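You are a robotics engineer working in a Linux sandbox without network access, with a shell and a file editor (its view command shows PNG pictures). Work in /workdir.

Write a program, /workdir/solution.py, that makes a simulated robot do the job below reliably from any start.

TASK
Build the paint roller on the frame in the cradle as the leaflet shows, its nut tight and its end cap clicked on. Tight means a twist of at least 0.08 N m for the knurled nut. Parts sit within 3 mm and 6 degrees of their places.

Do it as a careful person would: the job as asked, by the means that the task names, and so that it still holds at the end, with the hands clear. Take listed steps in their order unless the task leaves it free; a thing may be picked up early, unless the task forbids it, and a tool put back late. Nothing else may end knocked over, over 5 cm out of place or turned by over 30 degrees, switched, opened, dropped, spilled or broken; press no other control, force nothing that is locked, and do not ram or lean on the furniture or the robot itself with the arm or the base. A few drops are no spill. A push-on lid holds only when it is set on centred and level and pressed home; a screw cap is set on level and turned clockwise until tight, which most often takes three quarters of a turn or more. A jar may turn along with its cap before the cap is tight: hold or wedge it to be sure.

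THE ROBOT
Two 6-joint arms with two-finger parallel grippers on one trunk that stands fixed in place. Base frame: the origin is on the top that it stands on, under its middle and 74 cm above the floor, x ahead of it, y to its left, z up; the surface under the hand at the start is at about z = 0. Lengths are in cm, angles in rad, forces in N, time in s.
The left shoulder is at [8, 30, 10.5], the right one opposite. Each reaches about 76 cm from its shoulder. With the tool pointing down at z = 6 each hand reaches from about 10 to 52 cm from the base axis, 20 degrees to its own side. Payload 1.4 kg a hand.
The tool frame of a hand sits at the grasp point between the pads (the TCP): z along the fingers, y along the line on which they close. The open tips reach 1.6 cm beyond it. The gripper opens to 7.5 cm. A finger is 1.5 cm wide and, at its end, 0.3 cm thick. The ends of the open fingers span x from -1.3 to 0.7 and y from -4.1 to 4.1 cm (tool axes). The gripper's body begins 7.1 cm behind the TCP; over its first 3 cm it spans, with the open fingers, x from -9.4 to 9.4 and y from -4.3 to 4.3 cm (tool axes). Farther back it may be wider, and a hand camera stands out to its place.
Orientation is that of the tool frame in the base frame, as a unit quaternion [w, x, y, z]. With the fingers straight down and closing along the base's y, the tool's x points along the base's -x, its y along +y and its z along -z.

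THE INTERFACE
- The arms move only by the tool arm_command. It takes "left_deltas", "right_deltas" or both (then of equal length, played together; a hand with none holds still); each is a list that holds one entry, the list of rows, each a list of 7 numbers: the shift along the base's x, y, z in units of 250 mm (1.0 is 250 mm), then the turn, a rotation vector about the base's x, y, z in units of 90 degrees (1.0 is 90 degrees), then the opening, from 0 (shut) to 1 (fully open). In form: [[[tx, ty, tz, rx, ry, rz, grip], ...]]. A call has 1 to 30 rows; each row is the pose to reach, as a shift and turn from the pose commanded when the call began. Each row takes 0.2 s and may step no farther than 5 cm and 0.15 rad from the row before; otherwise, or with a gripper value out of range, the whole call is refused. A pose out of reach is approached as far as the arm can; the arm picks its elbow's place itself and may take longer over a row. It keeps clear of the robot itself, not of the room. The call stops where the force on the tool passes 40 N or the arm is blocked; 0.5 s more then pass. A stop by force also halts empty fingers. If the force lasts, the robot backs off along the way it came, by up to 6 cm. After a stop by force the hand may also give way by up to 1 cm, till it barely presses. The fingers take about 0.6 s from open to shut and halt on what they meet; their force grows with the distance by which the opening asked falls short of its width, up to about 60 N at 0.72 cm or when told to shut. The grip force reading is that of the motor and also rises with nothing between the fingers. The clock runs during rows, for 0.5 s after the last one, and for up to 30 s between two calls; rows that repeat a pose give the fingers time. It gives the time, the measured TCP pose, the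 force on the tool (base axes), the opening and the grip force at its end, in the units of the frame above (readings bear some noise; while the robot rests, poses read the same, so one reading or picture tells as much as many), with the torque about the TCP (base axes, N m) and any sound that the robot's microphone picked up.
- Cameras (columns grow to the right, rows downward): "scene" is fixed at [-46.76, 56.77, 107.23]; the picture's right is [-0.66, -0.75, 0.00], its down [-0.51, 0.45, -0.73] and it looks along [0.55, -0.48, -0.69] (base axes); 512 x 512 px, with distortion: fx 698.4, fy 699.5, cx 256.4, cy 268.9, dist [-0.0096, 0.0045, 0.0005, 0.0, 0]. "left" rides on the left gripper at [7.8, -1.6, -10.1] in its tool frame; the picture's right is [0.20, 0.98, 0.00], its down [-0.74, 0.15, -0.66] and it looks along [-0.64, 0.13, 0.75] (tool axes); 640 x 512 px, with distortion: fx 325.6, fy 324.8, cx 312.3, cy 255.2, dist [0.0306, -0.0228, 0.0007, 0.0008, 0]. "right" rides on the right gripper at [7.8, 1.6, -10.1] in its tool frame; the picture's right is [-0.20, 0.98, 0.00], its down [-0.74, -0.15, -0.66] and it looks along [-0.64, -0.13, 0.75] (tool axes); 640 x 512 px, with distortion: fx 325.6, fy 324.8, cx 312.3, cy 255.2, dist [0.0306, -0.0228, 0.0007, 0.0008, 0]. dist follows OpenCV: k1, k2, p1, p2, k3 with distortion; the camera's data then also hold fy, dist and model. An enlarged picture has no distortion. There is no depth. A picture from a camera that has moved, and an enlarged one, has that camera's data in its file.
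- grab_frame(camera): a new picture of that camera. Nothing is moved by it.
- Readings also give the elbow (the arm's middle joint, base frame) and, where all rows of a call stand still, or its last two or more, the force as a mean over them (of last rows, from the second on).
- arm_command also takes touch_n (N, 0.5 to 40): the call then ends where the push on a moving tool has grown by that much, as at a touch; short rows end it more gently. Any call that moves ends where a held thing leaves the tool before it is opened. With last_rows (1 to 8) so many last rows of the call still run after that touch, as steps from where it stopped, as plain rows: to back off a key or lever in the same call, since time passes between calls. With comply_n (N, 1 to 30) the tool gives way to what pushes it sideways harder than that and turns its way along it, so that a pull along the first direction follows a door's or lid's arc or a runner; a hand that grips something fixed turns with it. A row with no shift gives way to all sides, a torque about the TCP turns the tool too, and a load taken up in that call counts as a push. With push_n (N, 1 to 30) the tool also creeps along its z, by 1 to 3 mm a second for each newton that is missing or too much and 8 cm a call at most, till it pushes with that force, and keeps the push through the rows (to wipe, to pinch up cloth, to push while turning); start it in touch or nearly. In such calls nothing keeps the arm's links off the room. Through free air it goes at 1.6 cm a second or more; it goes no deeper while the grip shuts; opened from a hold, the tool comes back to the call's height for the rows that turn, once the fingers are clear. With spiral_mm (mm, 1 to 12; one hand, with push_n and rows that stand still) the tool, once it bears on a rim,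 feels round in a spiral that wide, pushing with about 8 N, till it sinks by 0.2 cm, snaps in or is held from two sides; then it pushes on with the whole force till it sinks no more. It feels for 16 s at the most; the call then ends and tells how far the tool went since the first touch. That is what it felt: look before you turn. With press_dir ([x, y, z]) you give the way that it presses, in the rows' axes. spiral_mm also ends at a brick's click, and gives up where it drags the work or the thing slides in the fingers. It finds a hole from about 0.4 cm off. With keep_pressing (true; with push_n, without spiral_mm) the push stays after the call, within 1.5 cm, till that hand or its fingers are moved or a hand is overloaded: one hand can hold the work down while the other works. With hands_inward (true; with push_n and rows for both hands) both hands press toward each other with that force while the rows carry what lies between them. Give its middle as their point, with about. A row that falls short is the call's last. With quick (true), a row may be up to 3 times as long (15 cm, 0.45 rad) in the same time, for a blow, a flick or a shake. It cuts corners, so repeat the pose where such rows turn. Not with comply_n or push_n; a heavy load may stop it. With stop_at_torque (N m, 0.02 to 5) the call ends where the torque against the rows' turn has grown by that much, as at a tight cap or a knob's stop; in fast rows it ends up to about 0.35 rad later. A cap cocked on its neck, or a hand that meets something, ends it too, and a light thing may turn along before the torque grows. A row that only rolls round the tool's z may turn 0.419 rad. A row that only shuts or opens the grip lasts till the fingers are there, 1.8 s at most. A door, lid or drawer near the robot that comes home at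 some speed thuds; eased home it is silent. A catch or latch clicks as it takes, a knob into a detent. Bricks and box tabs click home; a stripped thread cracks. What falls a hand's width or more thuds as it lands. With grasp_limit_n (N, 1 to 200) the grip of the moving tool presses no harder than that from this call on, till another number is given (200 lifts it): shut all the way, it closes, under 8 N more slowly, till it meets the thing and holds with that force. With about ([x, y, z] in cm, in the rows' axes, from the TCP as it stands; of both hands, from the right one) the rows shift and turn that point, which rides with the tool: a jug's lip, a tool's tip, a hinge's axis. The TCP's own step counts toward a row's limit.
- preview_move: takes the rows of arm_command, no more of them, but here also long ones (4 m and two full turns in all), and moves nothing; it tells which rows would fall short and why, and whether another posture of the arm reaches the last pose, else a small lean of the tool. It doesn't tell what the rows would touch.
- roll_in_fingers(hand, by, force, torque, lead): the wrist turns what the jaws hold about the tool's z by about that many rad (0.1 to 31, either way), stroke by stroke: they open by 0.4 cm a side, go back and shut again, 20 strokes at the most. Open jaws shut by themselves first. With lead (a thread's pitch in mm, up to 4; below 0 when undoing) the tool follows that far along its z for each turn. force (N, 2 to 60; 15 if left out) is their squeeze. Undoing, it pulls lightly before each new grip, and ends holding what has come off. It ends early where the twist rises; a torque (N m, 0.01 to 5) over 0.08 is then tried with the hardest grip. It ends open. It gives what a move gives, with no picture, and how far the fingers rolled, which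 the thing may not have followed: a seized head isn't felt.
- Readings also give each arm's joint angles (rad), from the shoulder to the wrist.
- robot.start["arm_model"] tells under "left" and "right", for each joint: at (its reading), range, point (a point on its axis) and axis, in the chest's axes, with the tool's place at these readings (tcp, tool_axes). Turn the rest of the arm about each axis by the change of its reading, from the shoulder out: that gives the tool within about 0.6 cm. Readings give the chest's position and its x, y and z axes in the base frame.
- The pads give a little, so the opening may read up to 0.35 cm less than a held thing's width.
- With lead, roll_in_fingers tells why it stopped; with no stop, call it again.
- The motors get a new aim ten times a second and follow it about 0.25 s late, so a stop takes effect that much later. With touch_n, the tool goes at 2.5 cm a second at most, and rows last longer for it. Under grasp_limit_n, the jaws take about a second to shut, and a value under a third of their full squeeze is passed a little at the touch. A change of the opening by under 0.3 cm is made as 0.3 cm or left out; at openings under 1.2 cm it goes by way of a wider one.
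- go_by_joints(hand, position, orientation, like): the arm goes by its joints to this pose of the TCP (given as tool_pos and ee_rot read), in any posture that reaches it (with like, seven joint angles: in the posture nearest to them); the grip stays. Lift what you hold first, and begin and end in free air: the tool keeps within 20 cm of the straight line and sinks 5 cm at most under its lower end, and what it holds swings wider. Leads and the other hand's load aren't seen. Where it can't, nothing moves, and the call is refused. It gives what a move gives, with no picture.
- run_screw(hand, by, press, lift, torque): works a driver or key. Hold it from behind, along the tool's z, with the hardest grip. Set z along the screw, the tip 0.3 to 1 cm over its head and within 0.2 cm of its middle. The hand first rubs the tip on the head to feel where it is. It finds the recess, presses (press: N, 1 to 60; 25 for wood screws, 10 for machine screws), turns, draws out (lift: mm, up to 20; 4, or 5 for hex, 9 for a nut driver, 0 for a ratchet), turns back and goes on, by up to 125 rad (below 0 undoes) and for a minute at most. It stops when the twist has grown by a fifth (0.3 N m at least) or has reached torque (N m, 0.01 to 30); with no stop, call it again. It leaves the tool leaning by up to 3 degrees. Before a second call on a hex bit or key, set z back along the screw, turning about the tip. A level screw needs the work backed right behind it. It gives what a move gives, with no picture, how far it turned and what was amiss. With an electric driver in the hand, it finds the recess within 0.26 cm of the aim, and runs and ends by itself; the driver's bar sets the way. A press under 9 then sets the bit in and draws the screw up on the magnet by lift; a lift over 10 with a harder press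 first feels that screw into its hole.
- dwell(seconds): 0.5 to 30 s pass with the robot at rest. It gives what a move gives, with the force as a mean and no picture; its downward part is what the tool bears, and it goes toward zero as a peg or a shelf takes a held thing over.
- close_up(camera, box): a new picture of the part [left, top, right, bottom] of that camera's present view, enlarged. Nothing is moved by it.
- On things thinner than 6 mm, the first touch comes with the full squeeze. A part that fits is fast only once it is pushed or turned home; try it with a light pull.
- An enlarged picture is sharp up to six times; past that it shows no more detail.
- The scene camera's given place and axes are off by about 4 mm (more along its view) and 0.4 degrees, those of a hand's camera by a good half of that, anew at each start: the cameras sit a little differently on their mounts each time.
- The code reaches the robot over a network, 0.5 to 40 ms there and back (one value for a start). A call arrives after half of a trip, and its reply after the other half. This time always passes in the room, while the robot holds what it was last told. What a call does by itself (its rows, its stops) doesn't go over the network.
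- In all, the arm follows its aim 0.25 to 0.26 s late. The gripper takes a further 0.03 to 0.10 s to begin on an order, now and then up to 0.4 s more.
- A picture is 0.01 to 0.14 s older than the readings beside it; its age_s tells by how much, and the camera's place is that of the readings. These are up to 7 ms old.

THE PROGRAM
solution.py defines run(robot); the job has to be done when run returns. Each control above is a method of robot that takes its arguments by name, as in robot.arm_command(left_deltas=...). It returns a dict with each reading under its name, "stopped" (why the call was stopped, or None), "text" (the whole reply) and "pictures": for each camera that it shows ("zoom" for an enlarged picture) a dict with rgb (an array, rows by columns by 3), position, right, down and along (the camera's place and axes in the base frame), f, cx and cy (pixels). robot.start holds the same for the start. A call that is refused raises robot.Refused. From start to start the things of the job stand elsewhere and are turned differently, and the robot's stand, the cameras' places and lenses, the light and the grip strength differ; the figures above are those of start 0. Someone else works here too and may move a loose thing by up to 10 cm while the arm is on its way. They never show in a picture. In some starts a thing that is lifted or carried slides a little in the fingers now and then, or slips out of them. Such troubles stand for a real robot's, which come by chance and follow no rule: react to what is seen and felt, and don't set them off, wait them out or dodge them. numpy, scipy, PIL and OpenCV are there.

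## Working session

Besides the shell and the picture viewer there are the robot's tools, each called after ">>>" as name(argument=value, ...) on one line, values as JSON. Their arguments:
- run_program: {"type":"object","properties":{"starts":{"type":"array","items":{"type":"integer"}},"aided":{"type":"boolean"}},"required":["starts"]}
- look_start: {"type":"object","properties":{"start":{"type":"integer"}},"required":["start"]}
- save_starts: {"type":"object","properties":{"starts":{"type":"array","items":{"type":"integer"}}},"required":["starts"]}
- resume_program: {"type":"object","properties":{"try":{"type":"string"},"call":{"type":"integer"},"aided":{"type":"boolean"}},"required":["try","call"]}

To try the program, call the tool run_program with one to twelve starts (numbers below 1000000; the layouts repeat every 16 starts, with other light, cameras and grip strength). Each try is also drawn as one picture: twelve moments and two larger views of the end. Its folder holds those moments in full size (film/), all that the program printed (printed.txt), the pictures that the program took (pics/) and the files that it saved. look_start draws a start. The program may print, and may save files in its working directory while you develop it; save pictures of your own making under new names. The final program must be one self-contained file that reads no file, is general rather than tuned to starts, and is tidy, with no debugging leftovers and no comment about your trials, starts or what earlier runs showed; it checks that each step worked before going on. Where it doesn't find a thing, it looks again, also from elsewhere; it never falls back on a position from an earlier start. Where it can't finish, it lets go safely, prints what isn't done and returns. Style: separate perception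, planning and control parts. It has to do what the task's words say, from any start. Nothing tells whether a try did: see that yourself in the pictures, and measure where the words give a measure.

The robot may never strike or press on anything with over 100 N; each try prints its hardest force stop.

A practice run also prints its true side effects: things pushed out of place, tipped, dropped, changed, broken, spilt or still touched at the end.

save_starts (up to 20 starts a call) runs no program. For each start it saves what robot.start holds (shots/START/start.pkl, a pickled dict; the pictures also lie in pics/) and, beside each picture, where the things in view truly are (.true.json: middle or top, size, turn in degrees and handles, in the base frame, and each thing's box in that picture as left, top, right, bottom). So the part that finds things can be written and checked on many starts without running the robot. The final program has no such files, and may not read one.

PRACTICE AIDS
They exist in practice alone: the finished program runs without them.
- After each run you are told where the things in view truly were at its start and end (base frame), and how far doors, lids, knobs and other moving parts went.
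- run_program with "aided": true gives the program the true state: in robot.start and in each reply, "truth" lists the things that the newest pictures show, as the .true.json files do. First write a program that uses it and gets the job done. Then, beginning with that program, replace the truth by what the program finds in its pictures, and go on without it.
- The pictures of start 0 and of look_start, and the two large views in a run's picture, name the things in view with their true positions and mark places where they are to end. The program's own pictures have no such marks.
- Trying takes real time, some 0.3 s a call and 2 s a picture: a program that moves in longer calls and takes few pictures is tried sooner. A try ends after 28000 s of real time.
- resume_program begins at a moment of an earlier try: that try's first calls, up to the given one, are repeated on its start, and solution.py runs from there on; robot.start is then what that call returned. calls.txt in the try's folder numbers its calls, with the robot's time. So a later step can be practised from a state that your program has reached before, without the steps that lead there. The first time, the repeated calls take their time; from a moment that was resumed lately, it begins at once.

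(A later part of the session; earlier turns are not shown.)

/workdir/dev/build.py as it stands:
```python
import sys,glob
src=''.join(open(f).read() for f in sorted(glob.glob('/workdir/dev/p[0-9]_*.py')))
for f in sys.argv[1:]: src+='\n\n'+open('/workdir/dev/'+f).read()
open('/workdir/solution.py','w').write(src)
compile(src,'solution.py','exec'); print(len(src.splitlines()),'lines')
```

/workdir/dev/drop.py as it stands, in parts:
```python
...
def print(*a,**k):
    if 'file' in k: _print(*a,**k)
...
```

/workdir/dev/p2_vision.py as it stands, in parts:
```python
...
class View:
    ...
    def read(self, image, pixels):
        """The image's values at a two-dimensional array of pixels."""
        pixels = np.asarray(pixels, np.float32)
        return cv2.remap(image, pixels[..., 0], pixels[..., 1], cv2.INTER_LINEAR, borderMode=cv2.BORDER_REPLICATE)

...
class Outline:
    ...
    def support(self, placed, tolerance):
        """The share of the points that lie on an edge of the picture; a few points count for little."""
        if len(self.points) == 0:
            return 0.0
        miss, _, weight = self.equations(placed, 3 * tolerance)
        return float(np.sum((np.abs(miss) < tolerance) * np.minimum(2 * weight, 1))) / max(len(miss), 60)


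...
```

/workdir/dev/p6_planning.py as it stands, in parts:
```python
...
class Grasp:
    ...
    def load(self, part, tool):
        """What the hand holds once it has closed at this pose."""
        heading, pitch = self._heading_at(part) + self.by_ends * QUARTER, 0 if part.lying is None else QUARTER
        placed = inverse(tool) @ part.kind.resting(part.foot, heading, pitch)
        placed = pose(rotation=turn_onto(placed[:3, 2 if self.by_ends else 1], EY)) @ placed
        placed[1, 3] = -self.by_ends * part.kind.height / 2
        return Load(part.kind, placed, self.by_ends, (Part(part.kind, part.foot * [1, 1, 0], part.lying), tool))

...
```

```bash
cd /workdir && cat dev/p8_job.py
```

```text
# ======================================================================================
# The job
# ======================================================================================

class Setback(Exception):
    """A step did not work out."""


class Job:
    ABOVE_SPINDLE = 19.5
    TIGHT = 0.25
    PROBES = [(0, 0), (0.15, 0), (-0.15, 0), (0, 0), (0.3, 0), (-0.3, 0), (0.05, 0.15), (0.05, -0.15)]

    def __init__(self, robot):
        self.link, self.bench = Link(robot), Bench()
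        self.arms = [Arm(self.link, side) for side in ("left", "right")]
        self.observer, self.planner = Observer(self.link, self.bench), Planner(self.bench, self.arms)
        self.to_do, self.left_at_spindle = list(ORDER), False

    def build(self):
        if self.bench.leaflet is None:
            self.survey()
        while self.to_do:
            kind = self.to_do[0]
            self.mount(kind)
            if kind is NUT:
                self.persist(self.tighten, "tighten the nut")
            if kind is CAP:
                self.persist(self.click_on, "click the end cap on")
            self.bench.stack.append((kind, self.planner.seat(kind)))
            self.to_do.pop(0)

    def persist(self, step, aim):
        for _ in range(4):
            try:
                return step()
            except Setback as setback:
                print(f"Trying to {aim}: {setback}.")
                self.recover()
        raise Setback(f"could not {aim}")

    def clear_hands(self):
        self.recover()
        self.park()

    # ---- Getting about

    def route(self, target):
        """A free path to a pose, which the robot allows; None if there is none."""
        arm = self.arm
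        if not self.planner.reaches(arm, target, -15 * DEG):
            return None
        goal = arm.angles_toward(target, margin=3 * DEG)
        return next(filter(arm.allowed, self.planner.space(arm, arm.opening).routes(goal)), None)

    def go(self, target, path=None):
        arm, path = self.arm, path or self.route(target)
        if path is None:
            raise Setback("there is no free way")
        if arm.follow(path):
            raise Setback("the arm was stopped on its way")
        arm.settle(arm.tool_at(path[-1]), 0.5)
        if arm.miss(arm.tool_at(path[-1])) > 1.5:
            raise Setback("the arm fell short")

    def park(self):
        target = self.planner.lookout(self.arm, *PARK)
        if self.arm.miss(target) > 3:
            self.go(target)

    def use(self, arm):
        """Only one arm works at a time; the other waits at its side."""
        if arm is not self.arm:
            self.park()
            self.arm = arm

    def tour(self, lookouts):
        """Takes each arm in turn, its fingers open, to the lookouts."""
        for arm in sorted(self.arms, key=lambda arm: arm is not self.arm):
            self.use(arm)
            arm.set_opening(FULL_OPENING)
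            for lookout in lookouts:
                try:
                    self.go(self.planner.lookout(arm, *lookout))
                except Setback:
                    continue
                yield arm

    # ---- Finding things

    def survey(self):
        """Finds the cradle, best by the scene camera, and then all the rest as it lies to that."""
        observer, bench = self.observer, self.bench
        first, shots = observer.scene(), []
        bench.find_cradle(first)
        for arm in self.arms:
            observer.calibrate(arm)
            self.use(arm)
        for lookouts in (LOOKOUTS, FURTHER_LOOKOUTS):
            for arm in self.tour(lookouts):
                shots.append((arm, arm.angles, observer.picture(arm)))
                if bench.cradle is None:
                    bench.find_cradle(observer.scene())
            for _, _, view in shots if bench.cradle is None else []:
                bench.find_cradle(view)
            if bench.cradle is not None:
                break
        else:
            raise Setback("the cradle is not to be seen")
        bench.register(first)
        views = [first, observer.scene(), *(observer.anchor(*shot) for shot in shots)]
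        bench.find_clutter(views)
        bench.find_leaflet(views)
        bench.find_parts(views, self.to_do, 0.3)

    def find(self, kind):
        """A loose part of this kind.  While any part is missing in the scene, one lookout after another is tried."""
        self.park()
        views, tour = [self.observer.scene()], self.tour(LOOKOUTS + FURTHER_LOOKOUTS)
        self.bench.find_leaflet(views)
        while self.bench.find_parts(views, self.to_do, 0.7):
            arm = next(tour, None)
            if arm is None:
                self.bench.find_parts(views, self.to_do, 0.3)
                break
            views.append(self.observer.sight(arm))
        self.park()
        if not self.bench.loose_of(kind):
            raise Setback("it is not to be seen")
        return self.bench.loose_of(kind)[0]

    # ---- Bringing a part onto the spindle

    def mount(self, kind):
        tried = []
        for _ in range(12):
            try:
                self.recover()
                if self.left_at_spindle and self.is_on(kind):
                    return
                grasp = self.choose_grasp(self.find(kind), tried)
                tried.append(grasp)
                self.fetch(grasp)
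                if grasp.part.kind.upright is not grasp.part.kind:
                    self.turn_over()
                elif grasp.part.kind is kind and grasp.final:
                    self.thread()
                    self.let_down()
            except Setback as setback:
                print(f"Trying to mount the {kind.name}: {setback}.")
        raise Setback(f"could not mount the {kind.name}")

    def choose_grasp(self, part, tried):
        """The best grasp that the arm is allowed, also if the part turns out to be a little nearer."""
        refused = []
        for grasp in self.planner.grasps(part, tried):
            arm, slant = grasp.arm, (grasp.arm, grasp.part, grasp.heading, grasp.tilt)
            nearer = pose(turn(arm.chain.bearing(grasp.part.foot) * EZ) @ -EX)
            tools = [shift @ grasp.tool(grasp.part, distance) for shift in (np.eye(4), nearer) for distance in (grasp.hover, 0)]
            if slant not in refused and arm.allowed([arm.angles_toward(tool) for tool in tools]):
                return grasp
            refused.append(slant)
        raise Setback("there is no room to take it")

    def fetch(self, grasp):
        arm, bench, part, kind = grasp.arm, self.bench, grasp.part, grasp.part.kind
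        self.use(arm)
        arm.set_opening(grasp.opening)
        self.go(grasp.tool(part, grasp.hover))
        bench.find_parts([self.observer.sight(arm)], self.to_do, 0.7)
        part = next(filter(part.matches, bench.loose), None)
        if part is None:
            raise Setback("it has been moved")
        seen = self.observer.identify(arm, part)
        bench.correct(part, seen)
        if seen is None or seen.kind is not kind or (seen.lying is None) != (part.lying is None):
            raise Setback("it is not as it seemed to be")
        part = bench.loose[-1]
        if grasp.clearance(seen, self.planner.space(arm, grasp.opening, part)) < 0.1:
            raise Setback("something is in the way")
        self.take(seen, grasp)
        bench.loose.remove(part)
        arm.move(raised(3) @ arm.tool)
        self.check_load()

    def take(self, part, grasp):
        """Brings the fingers down around a part, correcting by sight, and closes them."""
        arm = self.arm
        arm.settle(grasp.tool(part, grasp.hover), 0.4)
        for height in (0.6, 0, 0, 0):
            arm.lower_to(raised(height) @ grasp.tool(part))
            part = self.observer.locate(arm, part)
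            if part is None:
                raise Setback("it has gone from under the hand")
            if arm.miss(grasp.tool(part)) < 0.2:
                break
        load = grasp.load(part, arm.tool)
        if arm.miss(grasp.tool(part)) > 0.6 or not arm.close_on(load.width, part.kind.squeeze):
            arm.release(load.width)
            raise Setback("the fingers missed it")
        arm.load = load

    def turn_over(self):
        """The other hand takes a part that was upside down by its other end."""
        giver, taker = sorted(self.arms, key=lambda arm: arm is not self.arm)
        kind, plan = giver.load.kind.upright, self.planner.handover(giver, taker)
        if plan is None:
            raise Setback("the hands find no way to turn it over")
        (tool, placed), grip = plan, inverse(hold(kind, 16 * DEG))
        self.go(tool)
        self.check_load()
        self.arm = taker
        try:
            taker.set_opening(FULL_OPENING)
            self.go(placed @ raised(7) @ grip)
            for back, doubt in ((3, 1.0), (1.2, 0.4), (0, 0.2), (0, 0.2)):
                placed = self.observer.offered(taker, kind, placed, doubt)
                if placed is None:
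                    raise Setback("it is not to be seen in the other hand")
                taker.move(placed @ raised(back) @ grip, 0.6)
            if not taker.close_on(kind.width, kind.squeeze):
                raise Setback("the other hand missed it")
        except Setback:
            taker.release(kind.width)
            taker.back_off()
            self.use(giver)
            raise
        taker.load = Load(kind, inverse(grip))
        giver.release(giver.load.width)
        giver.back_off()
        self.arm = giver
        self.use(taker)
        self.check_load()

    def check_load(self):
        if not self.arm.laden:
            raise Setback("it has slipped out")
        if not self.observer.check_load(self.arm):
            raise Setback("it is askew in the fingers")

    def over(self, height, offset=(0, 0)):
        return self.planner.on_spindle(self.arm, self.arm.load.placed, height, offset=offset)

    def position_of_load(self):
        """Where the held part's underside is, from the spindle's foot: outward, sideways and up."""
        placed = self.arm.load.placed
        return (inverse(self.over(0) @ placed) @ self.arm.tool @ placed)[:3, 3]

    def thread(self):
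        """Sets the part over the tip and lowers it a little, till it goes on instead of resting there."""
        arm, observer, kind = self.arm, self.observer, self.arm.load.kind
        entry, viewing = kind.entry, SPINDLE_TIP + min(kind.radius + 0.6, 2.8)
        self.go(self.over(viewing))
        for offset in np.add(self.PROBES, (kind.bias, 0)):
            observer.sight(arm)
            observer.check_spindle(arm, kind, arm.tool @ arm.load.placed)
            self.check_load()
            if not self.planner.reaches(arm, self.over(SPINDLE_TIP + 1.2), 0):
                raise Setback("it has turned in the fingers")
            arm.settle(self.over(viewing), 0.6)
            for _ in range(3):
                arm.lower_to(self.over(entry + 0.5, offset))
                observer.sight(arm)
                if math.dist(self.position_of_load()[:2], offset) < 0.22:
                    break
            arm.lower_to(self.over(entry + 0.5, offset), 1.1)
            observer.sight(arm)
            self.check_load()
            if self.position_of_load()[2] < entry - 0.3:
                return
            arm.move(self.over(viewing))
        raise Setback("it would not go over the spindle")

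    def let_down(self):
        arm, kind = self.arm, self.arm.load.kind
        goal = self.planner.release_height(arm, self.planner.seat(kind) + kind.proud + 0.2)
        for _ in range(8):
            height = self.position_of_load()[2]
            if height < goal + 0.35 or not arm.laden:
                break
            arm.move(self.over(max(height - 2.5, goal)), 0.5, touch_n=10)
        self.let_go()

    def is_on(self, kind):
        """Whether a part has come to rest on the spindle where it should."""
        arm, rest = self.arm, self.planner.seat(kind) + kind.proud
        arm.set_opening(FULL_OPENING)
        for aside in np.array([0, -25, 25]) * DEG:
            self.go(self.planner.spindle_lookout(arm, aside))
            self.observer.sight(arm)
            height = self.observer.height_on_spindle(arm, kind, rest)
            found = height is not None and -0.5 < height - rest < 0.9
            if found:
                break
        self.left_at_spindle = False
        return found

    def recover(self):
        """Leaves the working hand empty and above everything; a held part goes back to the table."""
        arm = self.arm
        if arm.laden:
            if self.at_spindle():
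                arm.rise_to(arm.tool[2, 3] + SPINDLE_TIP + 1.5 - self.position_of_load()[2])
            self.set_down()
        if arm.load:
            self.let_go()
        arm.rise_to(self.ABOVE_SPINDLE if self.at_spindle() else 13)

    def let_go(self):
        self.left_at_spindle = self.at_spindle()
        self.arm.release(self.arm.load.width)

    def at_spindle(self):
        return math.dist(self.arm.tool[:2, 3], self.bench.spindle[:2, 3]) < 3.5

    def set_down(self):
        """Lowers the held part onto a free spot or, failing that, to where it came from."""
        arm = self.arm
        spots = itertools.islice(self.planner.free_spots(arm), 40)
        for part, tool in itertools.chain(spots, filter(None, [arm.load.origin])):
            path = arm.allowed([arm.angles_toward(raised(height) @ tool) for height in (2, 0)]) and self.route(raised(2) @ tool)
            if path:
                self.go(raised(2) @ tool, path)
                self.observer.sight(arm)
                arm.lower_to(tool, 0.15)
                self.bench.loose.append(part)
                return
        raise Setback("there is no room to put it down")

    # ---- The nut and the cap

    def tighten(self):
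        """Turns the nut down stroke by stroke; where it resists, small steps tell whether it is tight."""
        arm, planner = self.arm, self.planner
        placed, height = hold(NUT, planner.least_tilt(arm, NUT)), planner.seat(NUT) + 0.2
        end, start = planner.sweep(arm, placed, height)
        arm.set_opening(NUT.width + FINGER_ROOM)
        self.go(planner.on_spindle(arm, placed, SPINDLE_TIP + 1))
        self.observer.sight(arm)
        arm.lower_to(planner.on_spindle(arm, placed, height))
        resisted = False
        for stroke in range(45):
            self.take_nut(placed, height, start, look=stroke % 4 == 0 or resisted)
            if resisted:
                for angle in start - np.arange(1, 10) * 6 * DEG:
                    arm.move(planner.on_spindle(arm, placed, height - 0.1, angle))
                    if arm.torque > self.TIGHT:
                        arm.release(NUT.width)
                        return
                resisted = False
            else:
                resisted = bool(arm.follow(planner.swing(arm, placed, height - 0.2, start, end), stop_at_torque=0.07)) or arm.torque > 0.13
            arm.release(NUT.width)
        raise Setback("the nut would not get tight")

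    def take_nut(self, placed, height, angle, look):
        arm, planner = self.arm, self.planner
        now = untwist(inverse(planner.on_spindle(arm, placed, height) @ placed) @ arm.tool @ placed)[5]
        arm.follow(planner.swing(arm, placed, height, now, angle))
        if look:
            self.observer.sight(arm)
        arm.settle(planner.on_spindle(arm, placed, height, angle), 0.25)
        if not arm.close_on(NUT.width, NUT.squeeze):
            arm.release(NUT.width)
            raise Setback("the fingers missed the nut")

    def click_on(self):
        """Presses on the cap's middle with shut fingers until it is heard to snap."""
        arm, link = self.arm, self.link
        top = carry(self.bench.spindle, (self.planner.seat(CAP) + CAP.proud + CAP.height) * EZ)
        target = fingertip_pose(top, arm.chain.bearing(top), self.planner.least_tilt(arm, CAP))
        arm.set_opening(0)
        self.go(raised(2) @ target)
        for _ in range(2):
            arm.lower_to(raised(0.4) @ target)
            self.observer.sight(arm)
        arm.press(target, 33, lambda: link.heard("snap"))
        if not link.heard("snap"):
            raise Setback("it did not click")


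def run(robot):
    job = Job(robot)
    for step in (job.build, job.clear_hands):
        try:
            step()
        except Exception as trouble:
            print(f"Stopped: {trouble}.")
    print("Not done: " + ", ".join(kind.name for kind in job.to_do) if job.to_do else "The paint roller is built.")
```

```bash
cd /workdir && sed -i 's|/ max(len(miss), 60)|/ max(len(miss), 24)|' dev/p2_vision.py && grep -n "angle_between" dev/p*.py; python3 dev/build.py log.py; cat dev/log.py; cat dev/sum.sh dev/ev.sh; df -h /workdir | tail -1; du -sh runs
```

```text
dev/p0_geometry.py:75:def angle_between(a, b):
1939 lines
import pickle,time as _time,traceback
np.set_printoptions(precision=2,suppress=True,linewidth=200)
NAMES={'spindle collar':COLLAR,'flanged roller hub':FLANGED_HUB,'roller cage':CAGE,'plain roller hub':PLAIN_HUB,'knurled nut':NUT,'roller sleeve':SLEEVE,'roller end cap':CAP}
KINDS={k.name:k for k in NAMES.values()}; KINDS.update({'up hub':UPTURNED_HUB,'up cap':UPTURNED_CAP}); KN={k:n for n,k in KINDS.items()}
OUT=open('out.txt','w'); N=[0]; CALLS=open('calls.pkl','wb'); PICS=open('views.pkl','wb'); JOB=[None]; TRUTH={}; TAG=['']; LAST=[None]
def say(*a): print(N[0],*[('%.2f'%x if isinstance(x,float) else x) for x in a],file=OUT,flush=True)
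def wrap(cls,name,before=None,after=None):
    f=getattr(cls,name)
    def g(self,*a,**k):
        if before: before(self,*a,**k)
        try: r=f(self,*a,**k)
        except Setback as e: say('!!',name,e); raise
        except Exception: say('!!!',traceback.format_exc()); raise
        if after: after(self,r,*a,**k)
        return r
    setattr(cls,name,g)
def _call(self,r,name,**k):
    N[0]+=1; pickle.dump((name,k,{a:b for a,b in r.items() if a!='pictures'}),CALLS); CALLS.flush()
    if r.get('heard'): say('  HEARD',r['heard'])
    if r.get('stopped'): say('  STOP',r['stopped'][:90])
    if name=='arm_command' and ('reach' in r['text'] or 'short' in r['text']): say('  SHORT',[l[:150] for l in r['text'].split('\n') if 'reach' in l or 'short' in l])
    if name=='preview_move' and 'short' in r['text']: say('  PREVIEW',r['text'][:120])
    if r.get('truth') and r.get('pictures'): LAST[0]=r['truth']
wrap(Link,'call',after=_call)
def tr(*kinds): return [(t['centre'],t.get('tilt')) for t in LAST[0] or [] if NAMES.get(t['name']) in [k.upright for k in kinds]]
_fit=fit
SH={id(k.shape):n for n,k in KINDS.items()}; SH[id(CRADLE)]='cradle'; SH[id(SPINDLE)]='spindle'
def fit(view,shape,expected,spread,covers=(),patches=()):
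    P,s=_fit(view,shape,expected,spread,covers,patches); name=SH.get(id(shape),'hand'); d=untwist(inverse(expected)@P)
    if name=='cradle' and JOB[0] and JOB[0].bench.leaflet is not None:
        d=untwist(inverse(JOB[0].arm.tool)@expected@inverse(P)@JOB[0].arm.tool)
    say('   fit',name,s,d[:3],d[3:]/DEG)
    first=getattr(view,'n',None) is None; view.n=getattr(view,'n',N[0])
    pickle.dump(dict(n=view.n,tag=name,side='scene' if not view.covers else 'hand',rgb=cv2.imencode('.jpg',view.rgb.astype(np.uint8),[1,95])[1] if first else None,camera=view.camera,focal=view.focal,centre=view.centre,dist=view.distortion,P=P,expected=expected,spread=spread,support=s,
        own=[(JOB[0].arm.opening,p) for _,p in view.covers[:1]] if JOB[0] else [],covers=[(SH.get(id(c),'frame'),p) for c,p in covers]),PICS); PICS.flush()
    return P,s
def save(j,name):
    b=j.bench
    d=dict(n=N[0],start=j.start0,to_do=[k.name for k in j.to_do],arm=j.arms.index(j.arm),
      bench=dict(cradle=b.cradle,spindle=b.spindle,leaflet=b.leaflet,clutter=b.clutter,cradle_support=b.cradle_support),stack=[(k.name,z) for k,z in b.stack],loose=[(KN[p.kind],p.foot,p.lying) for p in b.loose],
      arms=[dict(mount=a.mount,grip=a.grip,wound=a.wound,load=a.load and (KN[a.load.kind],{k:v for k,v in vars(a.load).items() if k not in ('kind','origin')}),err={k:v for k,v in vars(a.errors).items() if k!='chain'}) for a in j.arms])
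    pickle.dump(d,open(f'state_{N[0]}.pkl','wb')); say('SAVED',name)
def load(robot,path):
    d=pickle.load(open(path,'rb')); j=Job(type('R',(),dict(start=d['start']))); j.link.robot=robot; j.link.reading.update(robot.start); N[0]=d['n']
    b=j.bench; b.clutter=table_grid(1.5,(22,46),(31,54)); vars(b).update(d['bench']); b.stack=[(KINDS[k],z) for k,z in d['stack']]; b.loose=[Part(KINDS[k],*p) for k,*p in d['loose']]
    j.to_do=[KINDS[k] for k in d['to_do']]; j.arm=j.arms[d['arm']]
    for a,e in zip(j.arms,d['arms']):
        vars(a.errors).update(e.pop('err')); l=e.pop('load'); vars(a).update(e)
        if l: a.load=Load(KINDS[l[0]],l[1]['placed'],l[1].get('by_ends',False))
    return j
def _init(j,r,robot): JOB[0]=j; j.start0={k:v for k,v in robot.start.items() if k!='truth'}; LAST[0]=robot.start.get('truth')
wrap(Job,'__init__',after=_init)
def _loose(b): return ' '.join('%s(%.1f,%.1f%s)'%(KN[p.kind][:3],*p.foot[:2],'' if p.lying is None else ' L%.0f'%(p.lying/DEG)) for p in b.loose)
wrap(Job,'survey',after=lambda j,r:say('SURVEY',j.bench.cradle[:2,3],j.bench.cradle_support,j.bench.leaflet[:2,3],_loose(j.bench)))
wrap(Bench,'find_parts',after=lambda b,r,*a:r and say('  missing',[k.name for k in r],_loose(b)))
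wrap(Job,'mount',before=lambda j,k:(say('=====',k.name,'cpu %.0f'%_time.process_time()),save(j,k.name)))
wrap(Job,'tighten',before=lambda j:(say('===== tighten'),save(j,'tighten')),after=lambda j,r:say('TIGHT'))
wrap(Job,'click_on',before=lambda j:(say('===== click'),save(j,'click')),after=lambda j,r:say('CLICKED',tr(CAP,SLEEVE)))
wrap(Job,'fetch',before=lambda j,g:say('fetch',KN[g.part.kind],g.part.foot[:2],g.part.lying,tr(g.part.kind),g.arm.side,'aside %.0f tilt %.0f'%((g.heading-g.arm.chain.bearing(g.part.foot))/DEG,g.tilt/DEG),'ENDS'*g.by_ends),after=lambda j,r,g:say('fetched',j.arm.side,j.arm.opening,j.arm.load.placed[:3,3],j.arm.load.placed[:3,2]))
def _go(j,r,T,*a): say(' go',j.arm.side,j.arm.tool[:3,3],'miss',j.arm.miss(T),'margin',j.arm.chain.margin(j.arm.angles)/DEG)
wrap(Job,'go',after=_go)
for _n in ('locate','identify'): wrap(Observer,_n,after=lambda o,r,arm,p:say('  foot',r and KN[r.kind],r and r.foot,r and r.lying,'F',arm.push))
wrap(Observer,'offered',after=lambda o,r,arm,k,e,d:say('  offered',r is not None and (inverse(arm.tool)@r)[:3,3],'F',arm._reading('ft_force'),tr(k))); wrap(Job,'turn_over',before=lambda j:save(j,'turn'))
wrap(Observer,'check_spindle',after=lambda o,r,*a:say('  spindle',carry(inverse(o.bench.cradle)@o.bench.spindle,[0,0,16.4])))
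wrap(Job,'position_of_load',after=lambda j,r:say('  rel',j.arm.load.kind.name,r,'F',j.arm._reading('ft_force'),tr(j.arm.load.kind)))
wrap(Job,'thread',before=lambda j:save(j,'thread'),after=lambda j,r:say('THREADED'))
wrap(Observer,'height_on_spindle',after=lambda o,r,arm,k,e:say('ON',k.name,r if r is None else r-e,tr(k)))
wrap(Job,'take_nut',after=lambda j,r,*a,**k:say(' nut',j.arm.opening,j.arm.push,[(t['centre'],t['yaw']) for t in LAST[0] or [] if 'nut' in t['name']]))
wrap(Arm,'release',before=lambda a,k:say(' release F',a._reading('ft_force'),'M',a.torque))
wrap(Arm,'press',after=lambda a,r,*x:say(' pressed',a.tool[:3,3],a._reading('ft_force')))
wrap(Job,'build'); wrap(Job,'clear_hands'); wrap(Job,'set_down',before=lambda j:say('SETDOWN'))
wrap(Job,'recover'); wrap(Job,'choose_grasp'); wrap(Job,'find')
_run=run
def run(robot):
    try: _run(robot)
    except Exception: say(traceback.format_exc()); print(traceback.format_exc()[-300:])
    say('END cpu %.0f'%_time.process_time())
#!/bin/bash
# sum.sh PREFIX : troubles of a batch
for d in /workdir/runs/$1_*; do echo "== $(basename $d) $(tail -1 $d/out.txt)"; grep -E '!!|STOP|SHORT|missing|HEARD|SETDOWN' $d/out.txt | grep -v "STOP.*\(torque\|twist\)\|HEARD snap" | cut -c1-${2:-130} | awk '{k=$2$3$4$5; if(k!=p) print; p=k}' | head -${3:-14}; done
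#!/bin/bash
# ev.sh RUN FROM TO [N]
awk -v a=$2 -v b=$3 '$1>=a && $1<=b' /workdir/runs/$1/out.txt | grep " fetch \|!!\|missing\|SETDOWN\|STOP\|SHORT\|HEARD" | sed 's/\[(.*)\]//; s/  */ /g' | cut -c1-${5:-110} | awk '{k=$2$3$4; if(k!=p) print; p=k}' | head -${4:-20}
/dev/vda        252G  7.8G   74G  10% /
6.1G	runs
```

```bash
cd /workdir && python3 - <<'E'
import re
s=open('dev/p0_geometry.py').read()
s=re.sub(r'def angle_between\(a, b\):\n.*\n\n\n','',s)
open('dev/p0_geometry.py','w').write(s)
E
awk 'length>120{n++} END{print n}' dev/p[0-9]_*.py; awk 'length>130{n++} END{print n}' dev/p[0-9]_*.py; which black ruff pyflakes flake8 autopep8 yapf 2>/dev/null; python3 -c "import pyflakes" ; ls shots | head -30; ls runs/031_start24 runs/031_start24/pics | head -40
```

```text
48
16
0
1
10
11
12
13
14
15
2
3
4
5
6
7
8
9
runs/031_start24:
calls.pkl
calls.txt
film
film.png
out.txt
pics
printed.txt
solution.py
state_113.pkl
state_143.pkl
state_160.pkl
state_184.pkl
state_201.pkl
state_232.pkl
state_250.pkl
state_271.pkl
state_290.pkl
state_311.pkl
state_42.pkl
state_422.pkl
state_443.pkl
state_467.pkl
state_484.pkl
state_513.pkl
state_70.pkl
state_94.pkl
views.pkl

runs/031_start24/pics:
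000_left.json
000_left.png
000_right.json
000_right.png
000_scene.json
000_scene.png
001_zoom.json
001_zoom.png
002_left.json
002_left.pngTraceback (most recent call last):
  File "<string>", line 1, in <module>
    import pyflakes
ModuleNotFoundError: No module named 'pyflakes'
```

```bash
cd /workdir && python3 - <<'E'
import glob,json,cv2,numpy as np
ims=[]
for s in range(16):
    t=[f for f in glob.glob(f'shots/{s}/pics/*scene*.true.json')+glob.glob(f'shots/{s}/*scene*.true.json')]
    p=[f for f in glob.glob(f'shots/{s}/pics/*scene*.png')][0]
    if s==0: print(t,p, [x['name'] for x in json.load(open(t[0]))] if isinstance(json.load(open(t[0])),list) else json.load(open(t[0])).keys())
E
ls runs | awk -F_ '{print $1}' | uniq | tr '\n' ' '; ls runs/031_start24/pics | sed -n 10,60p | tr '\n' ' '
```

```text
['shots/0/pics/000_scene.true.json'] shots/0/pics/000_scene.png dict_keys(['time_s', 'things'])
002 003 004 005 006 007 008 009 010 011 012 013 014 015 016 017 018 019 020 021 022 023 024 025 026 027 028 029 030 031 032 033 002_left.png 003_right.json 003_right.png 010_right.json 010_right.png 014_right.json 014_right.png 017_right.json 017_right.png 021_right.json 021_right.png 024_right.json 024_right.png 032_left.json 032_left.png 035_left.json 035_left.png 038_left.json 038_left.png 044_left.json 044_left.png 047_left.json 047_left.png 049_zoom.json 049_zoom.png 054_zoom.json 054_zoom.png 061_left.json 061_left.png 068_zoom.json 068_zoom.png 075_left.json 075_left.png 076_zoom.json 076_zoom.png 079_zoom.json 079_zoom.png 081_zoom.json 081_zoom.png 085_zoom.json 085_zoom.png 089_left.json 089_left.png 090_zoom.json 090_zoom.png 091_zoom.json 091_zoom.png 093_left.json 093_left.png 096_left.json 096_left.png 
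```

```bash
cd /workdir && awk 'length>120{print FILENAME": "FNR": "length}' dev/p[0-9]_*.py | sed 's|dev/||' | tr '\n' ';'
```

```text
p2_vision.py: 183: 124;p3_models.py: 54: 121;p3_models.py: 96: 125;p3_models.py: 98: 121;p3_models.py: 106: 126;p3_models.py: 108: 132;p4_bench.py: 109: 128;p4_bench.py: 116: 127;p4_bench.py: 165: 130;p4_bench.py: 167: 141;p4_bench.py: 169: 125;p4_bench.py: 200: 138;p4_bench.py: 208: 121;p4_bench.py: 215: 124;p4_bench.py: 217: 121;p5_observer.py: 38: 123;p5_observer.py: 75: 130;p5_observer.py: 76: 144;p5_observer.py: 80: 135;p5_observer.py: 109: 130;p5_observer.py: 110: 141;p5_observer.py: 132: 125;p6_planning.py: 12: 131;p6_planning.py: 55: 121;p6_planning.py: 87: 130;p6_planning.py: 149: 123;p6_planning.py: 159: 123;p6_planning.py: 162: 131;p6_planning.py: 163: 132;p6_planning.py: 164: 121;p6_planning.py: 165: 145;p6_planning.py: 188: 134;p6_planning.py: 200: 128;p6_planning.py: 210: 136;p6_planning.py: 211: 124;p6_planning.py: 215: 141;p6_planning.py: 241: 129;p6_planning.py: 247: 127;p6_planning.py: 251: 126;p6_planning.py: 255: 140;p6_planning.py: 258: 121;p6_planning.py: 272: 121;p6_planning.py: 279: 141;p6_planning.py: 286: 121;p7_control.py: 148: 129;p8_job.py: 162: 128;p8_job.py: 324: 128;p8_job.py: 355: 139;
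```

```bash
cd /workdir && python3 - <<'E'
import glob,json,cv2,numpy as np
ims=[]
for s in range(16):
    t=json.load(open(f'shots/{s}/pics/000_scene.true.json'))['things']
    l=[x for x in t if 'leaflet' in x['name']][0]
    if s==0: print(l)
    b=[int(v) for v in l['box']]
    im=cv2.imread(f'shots/{s}/pics/000_scene.png')[max(b[1],0):b[3],max(b[0],0):b[2]]
    ims.append(cv2.resize(im,(400,360),interpolation=cv2.INTER_CUBIC))
cv2.imwrite('/tmp/a.png',np.vstack([np.hstack(ims[i:i+4]) for i in range(0,16,4)]))
E
```

```text
{'name': 'leaflet', 'centre': [64.0, 3.4, 13.3], 'size': [42.0, 19.3, 26.5], 'yaw': -87.0, 'tilt': 0, 'foot_top_z': [0.0, 26.5], 'box': [-11, 111, 211, 321]}
```

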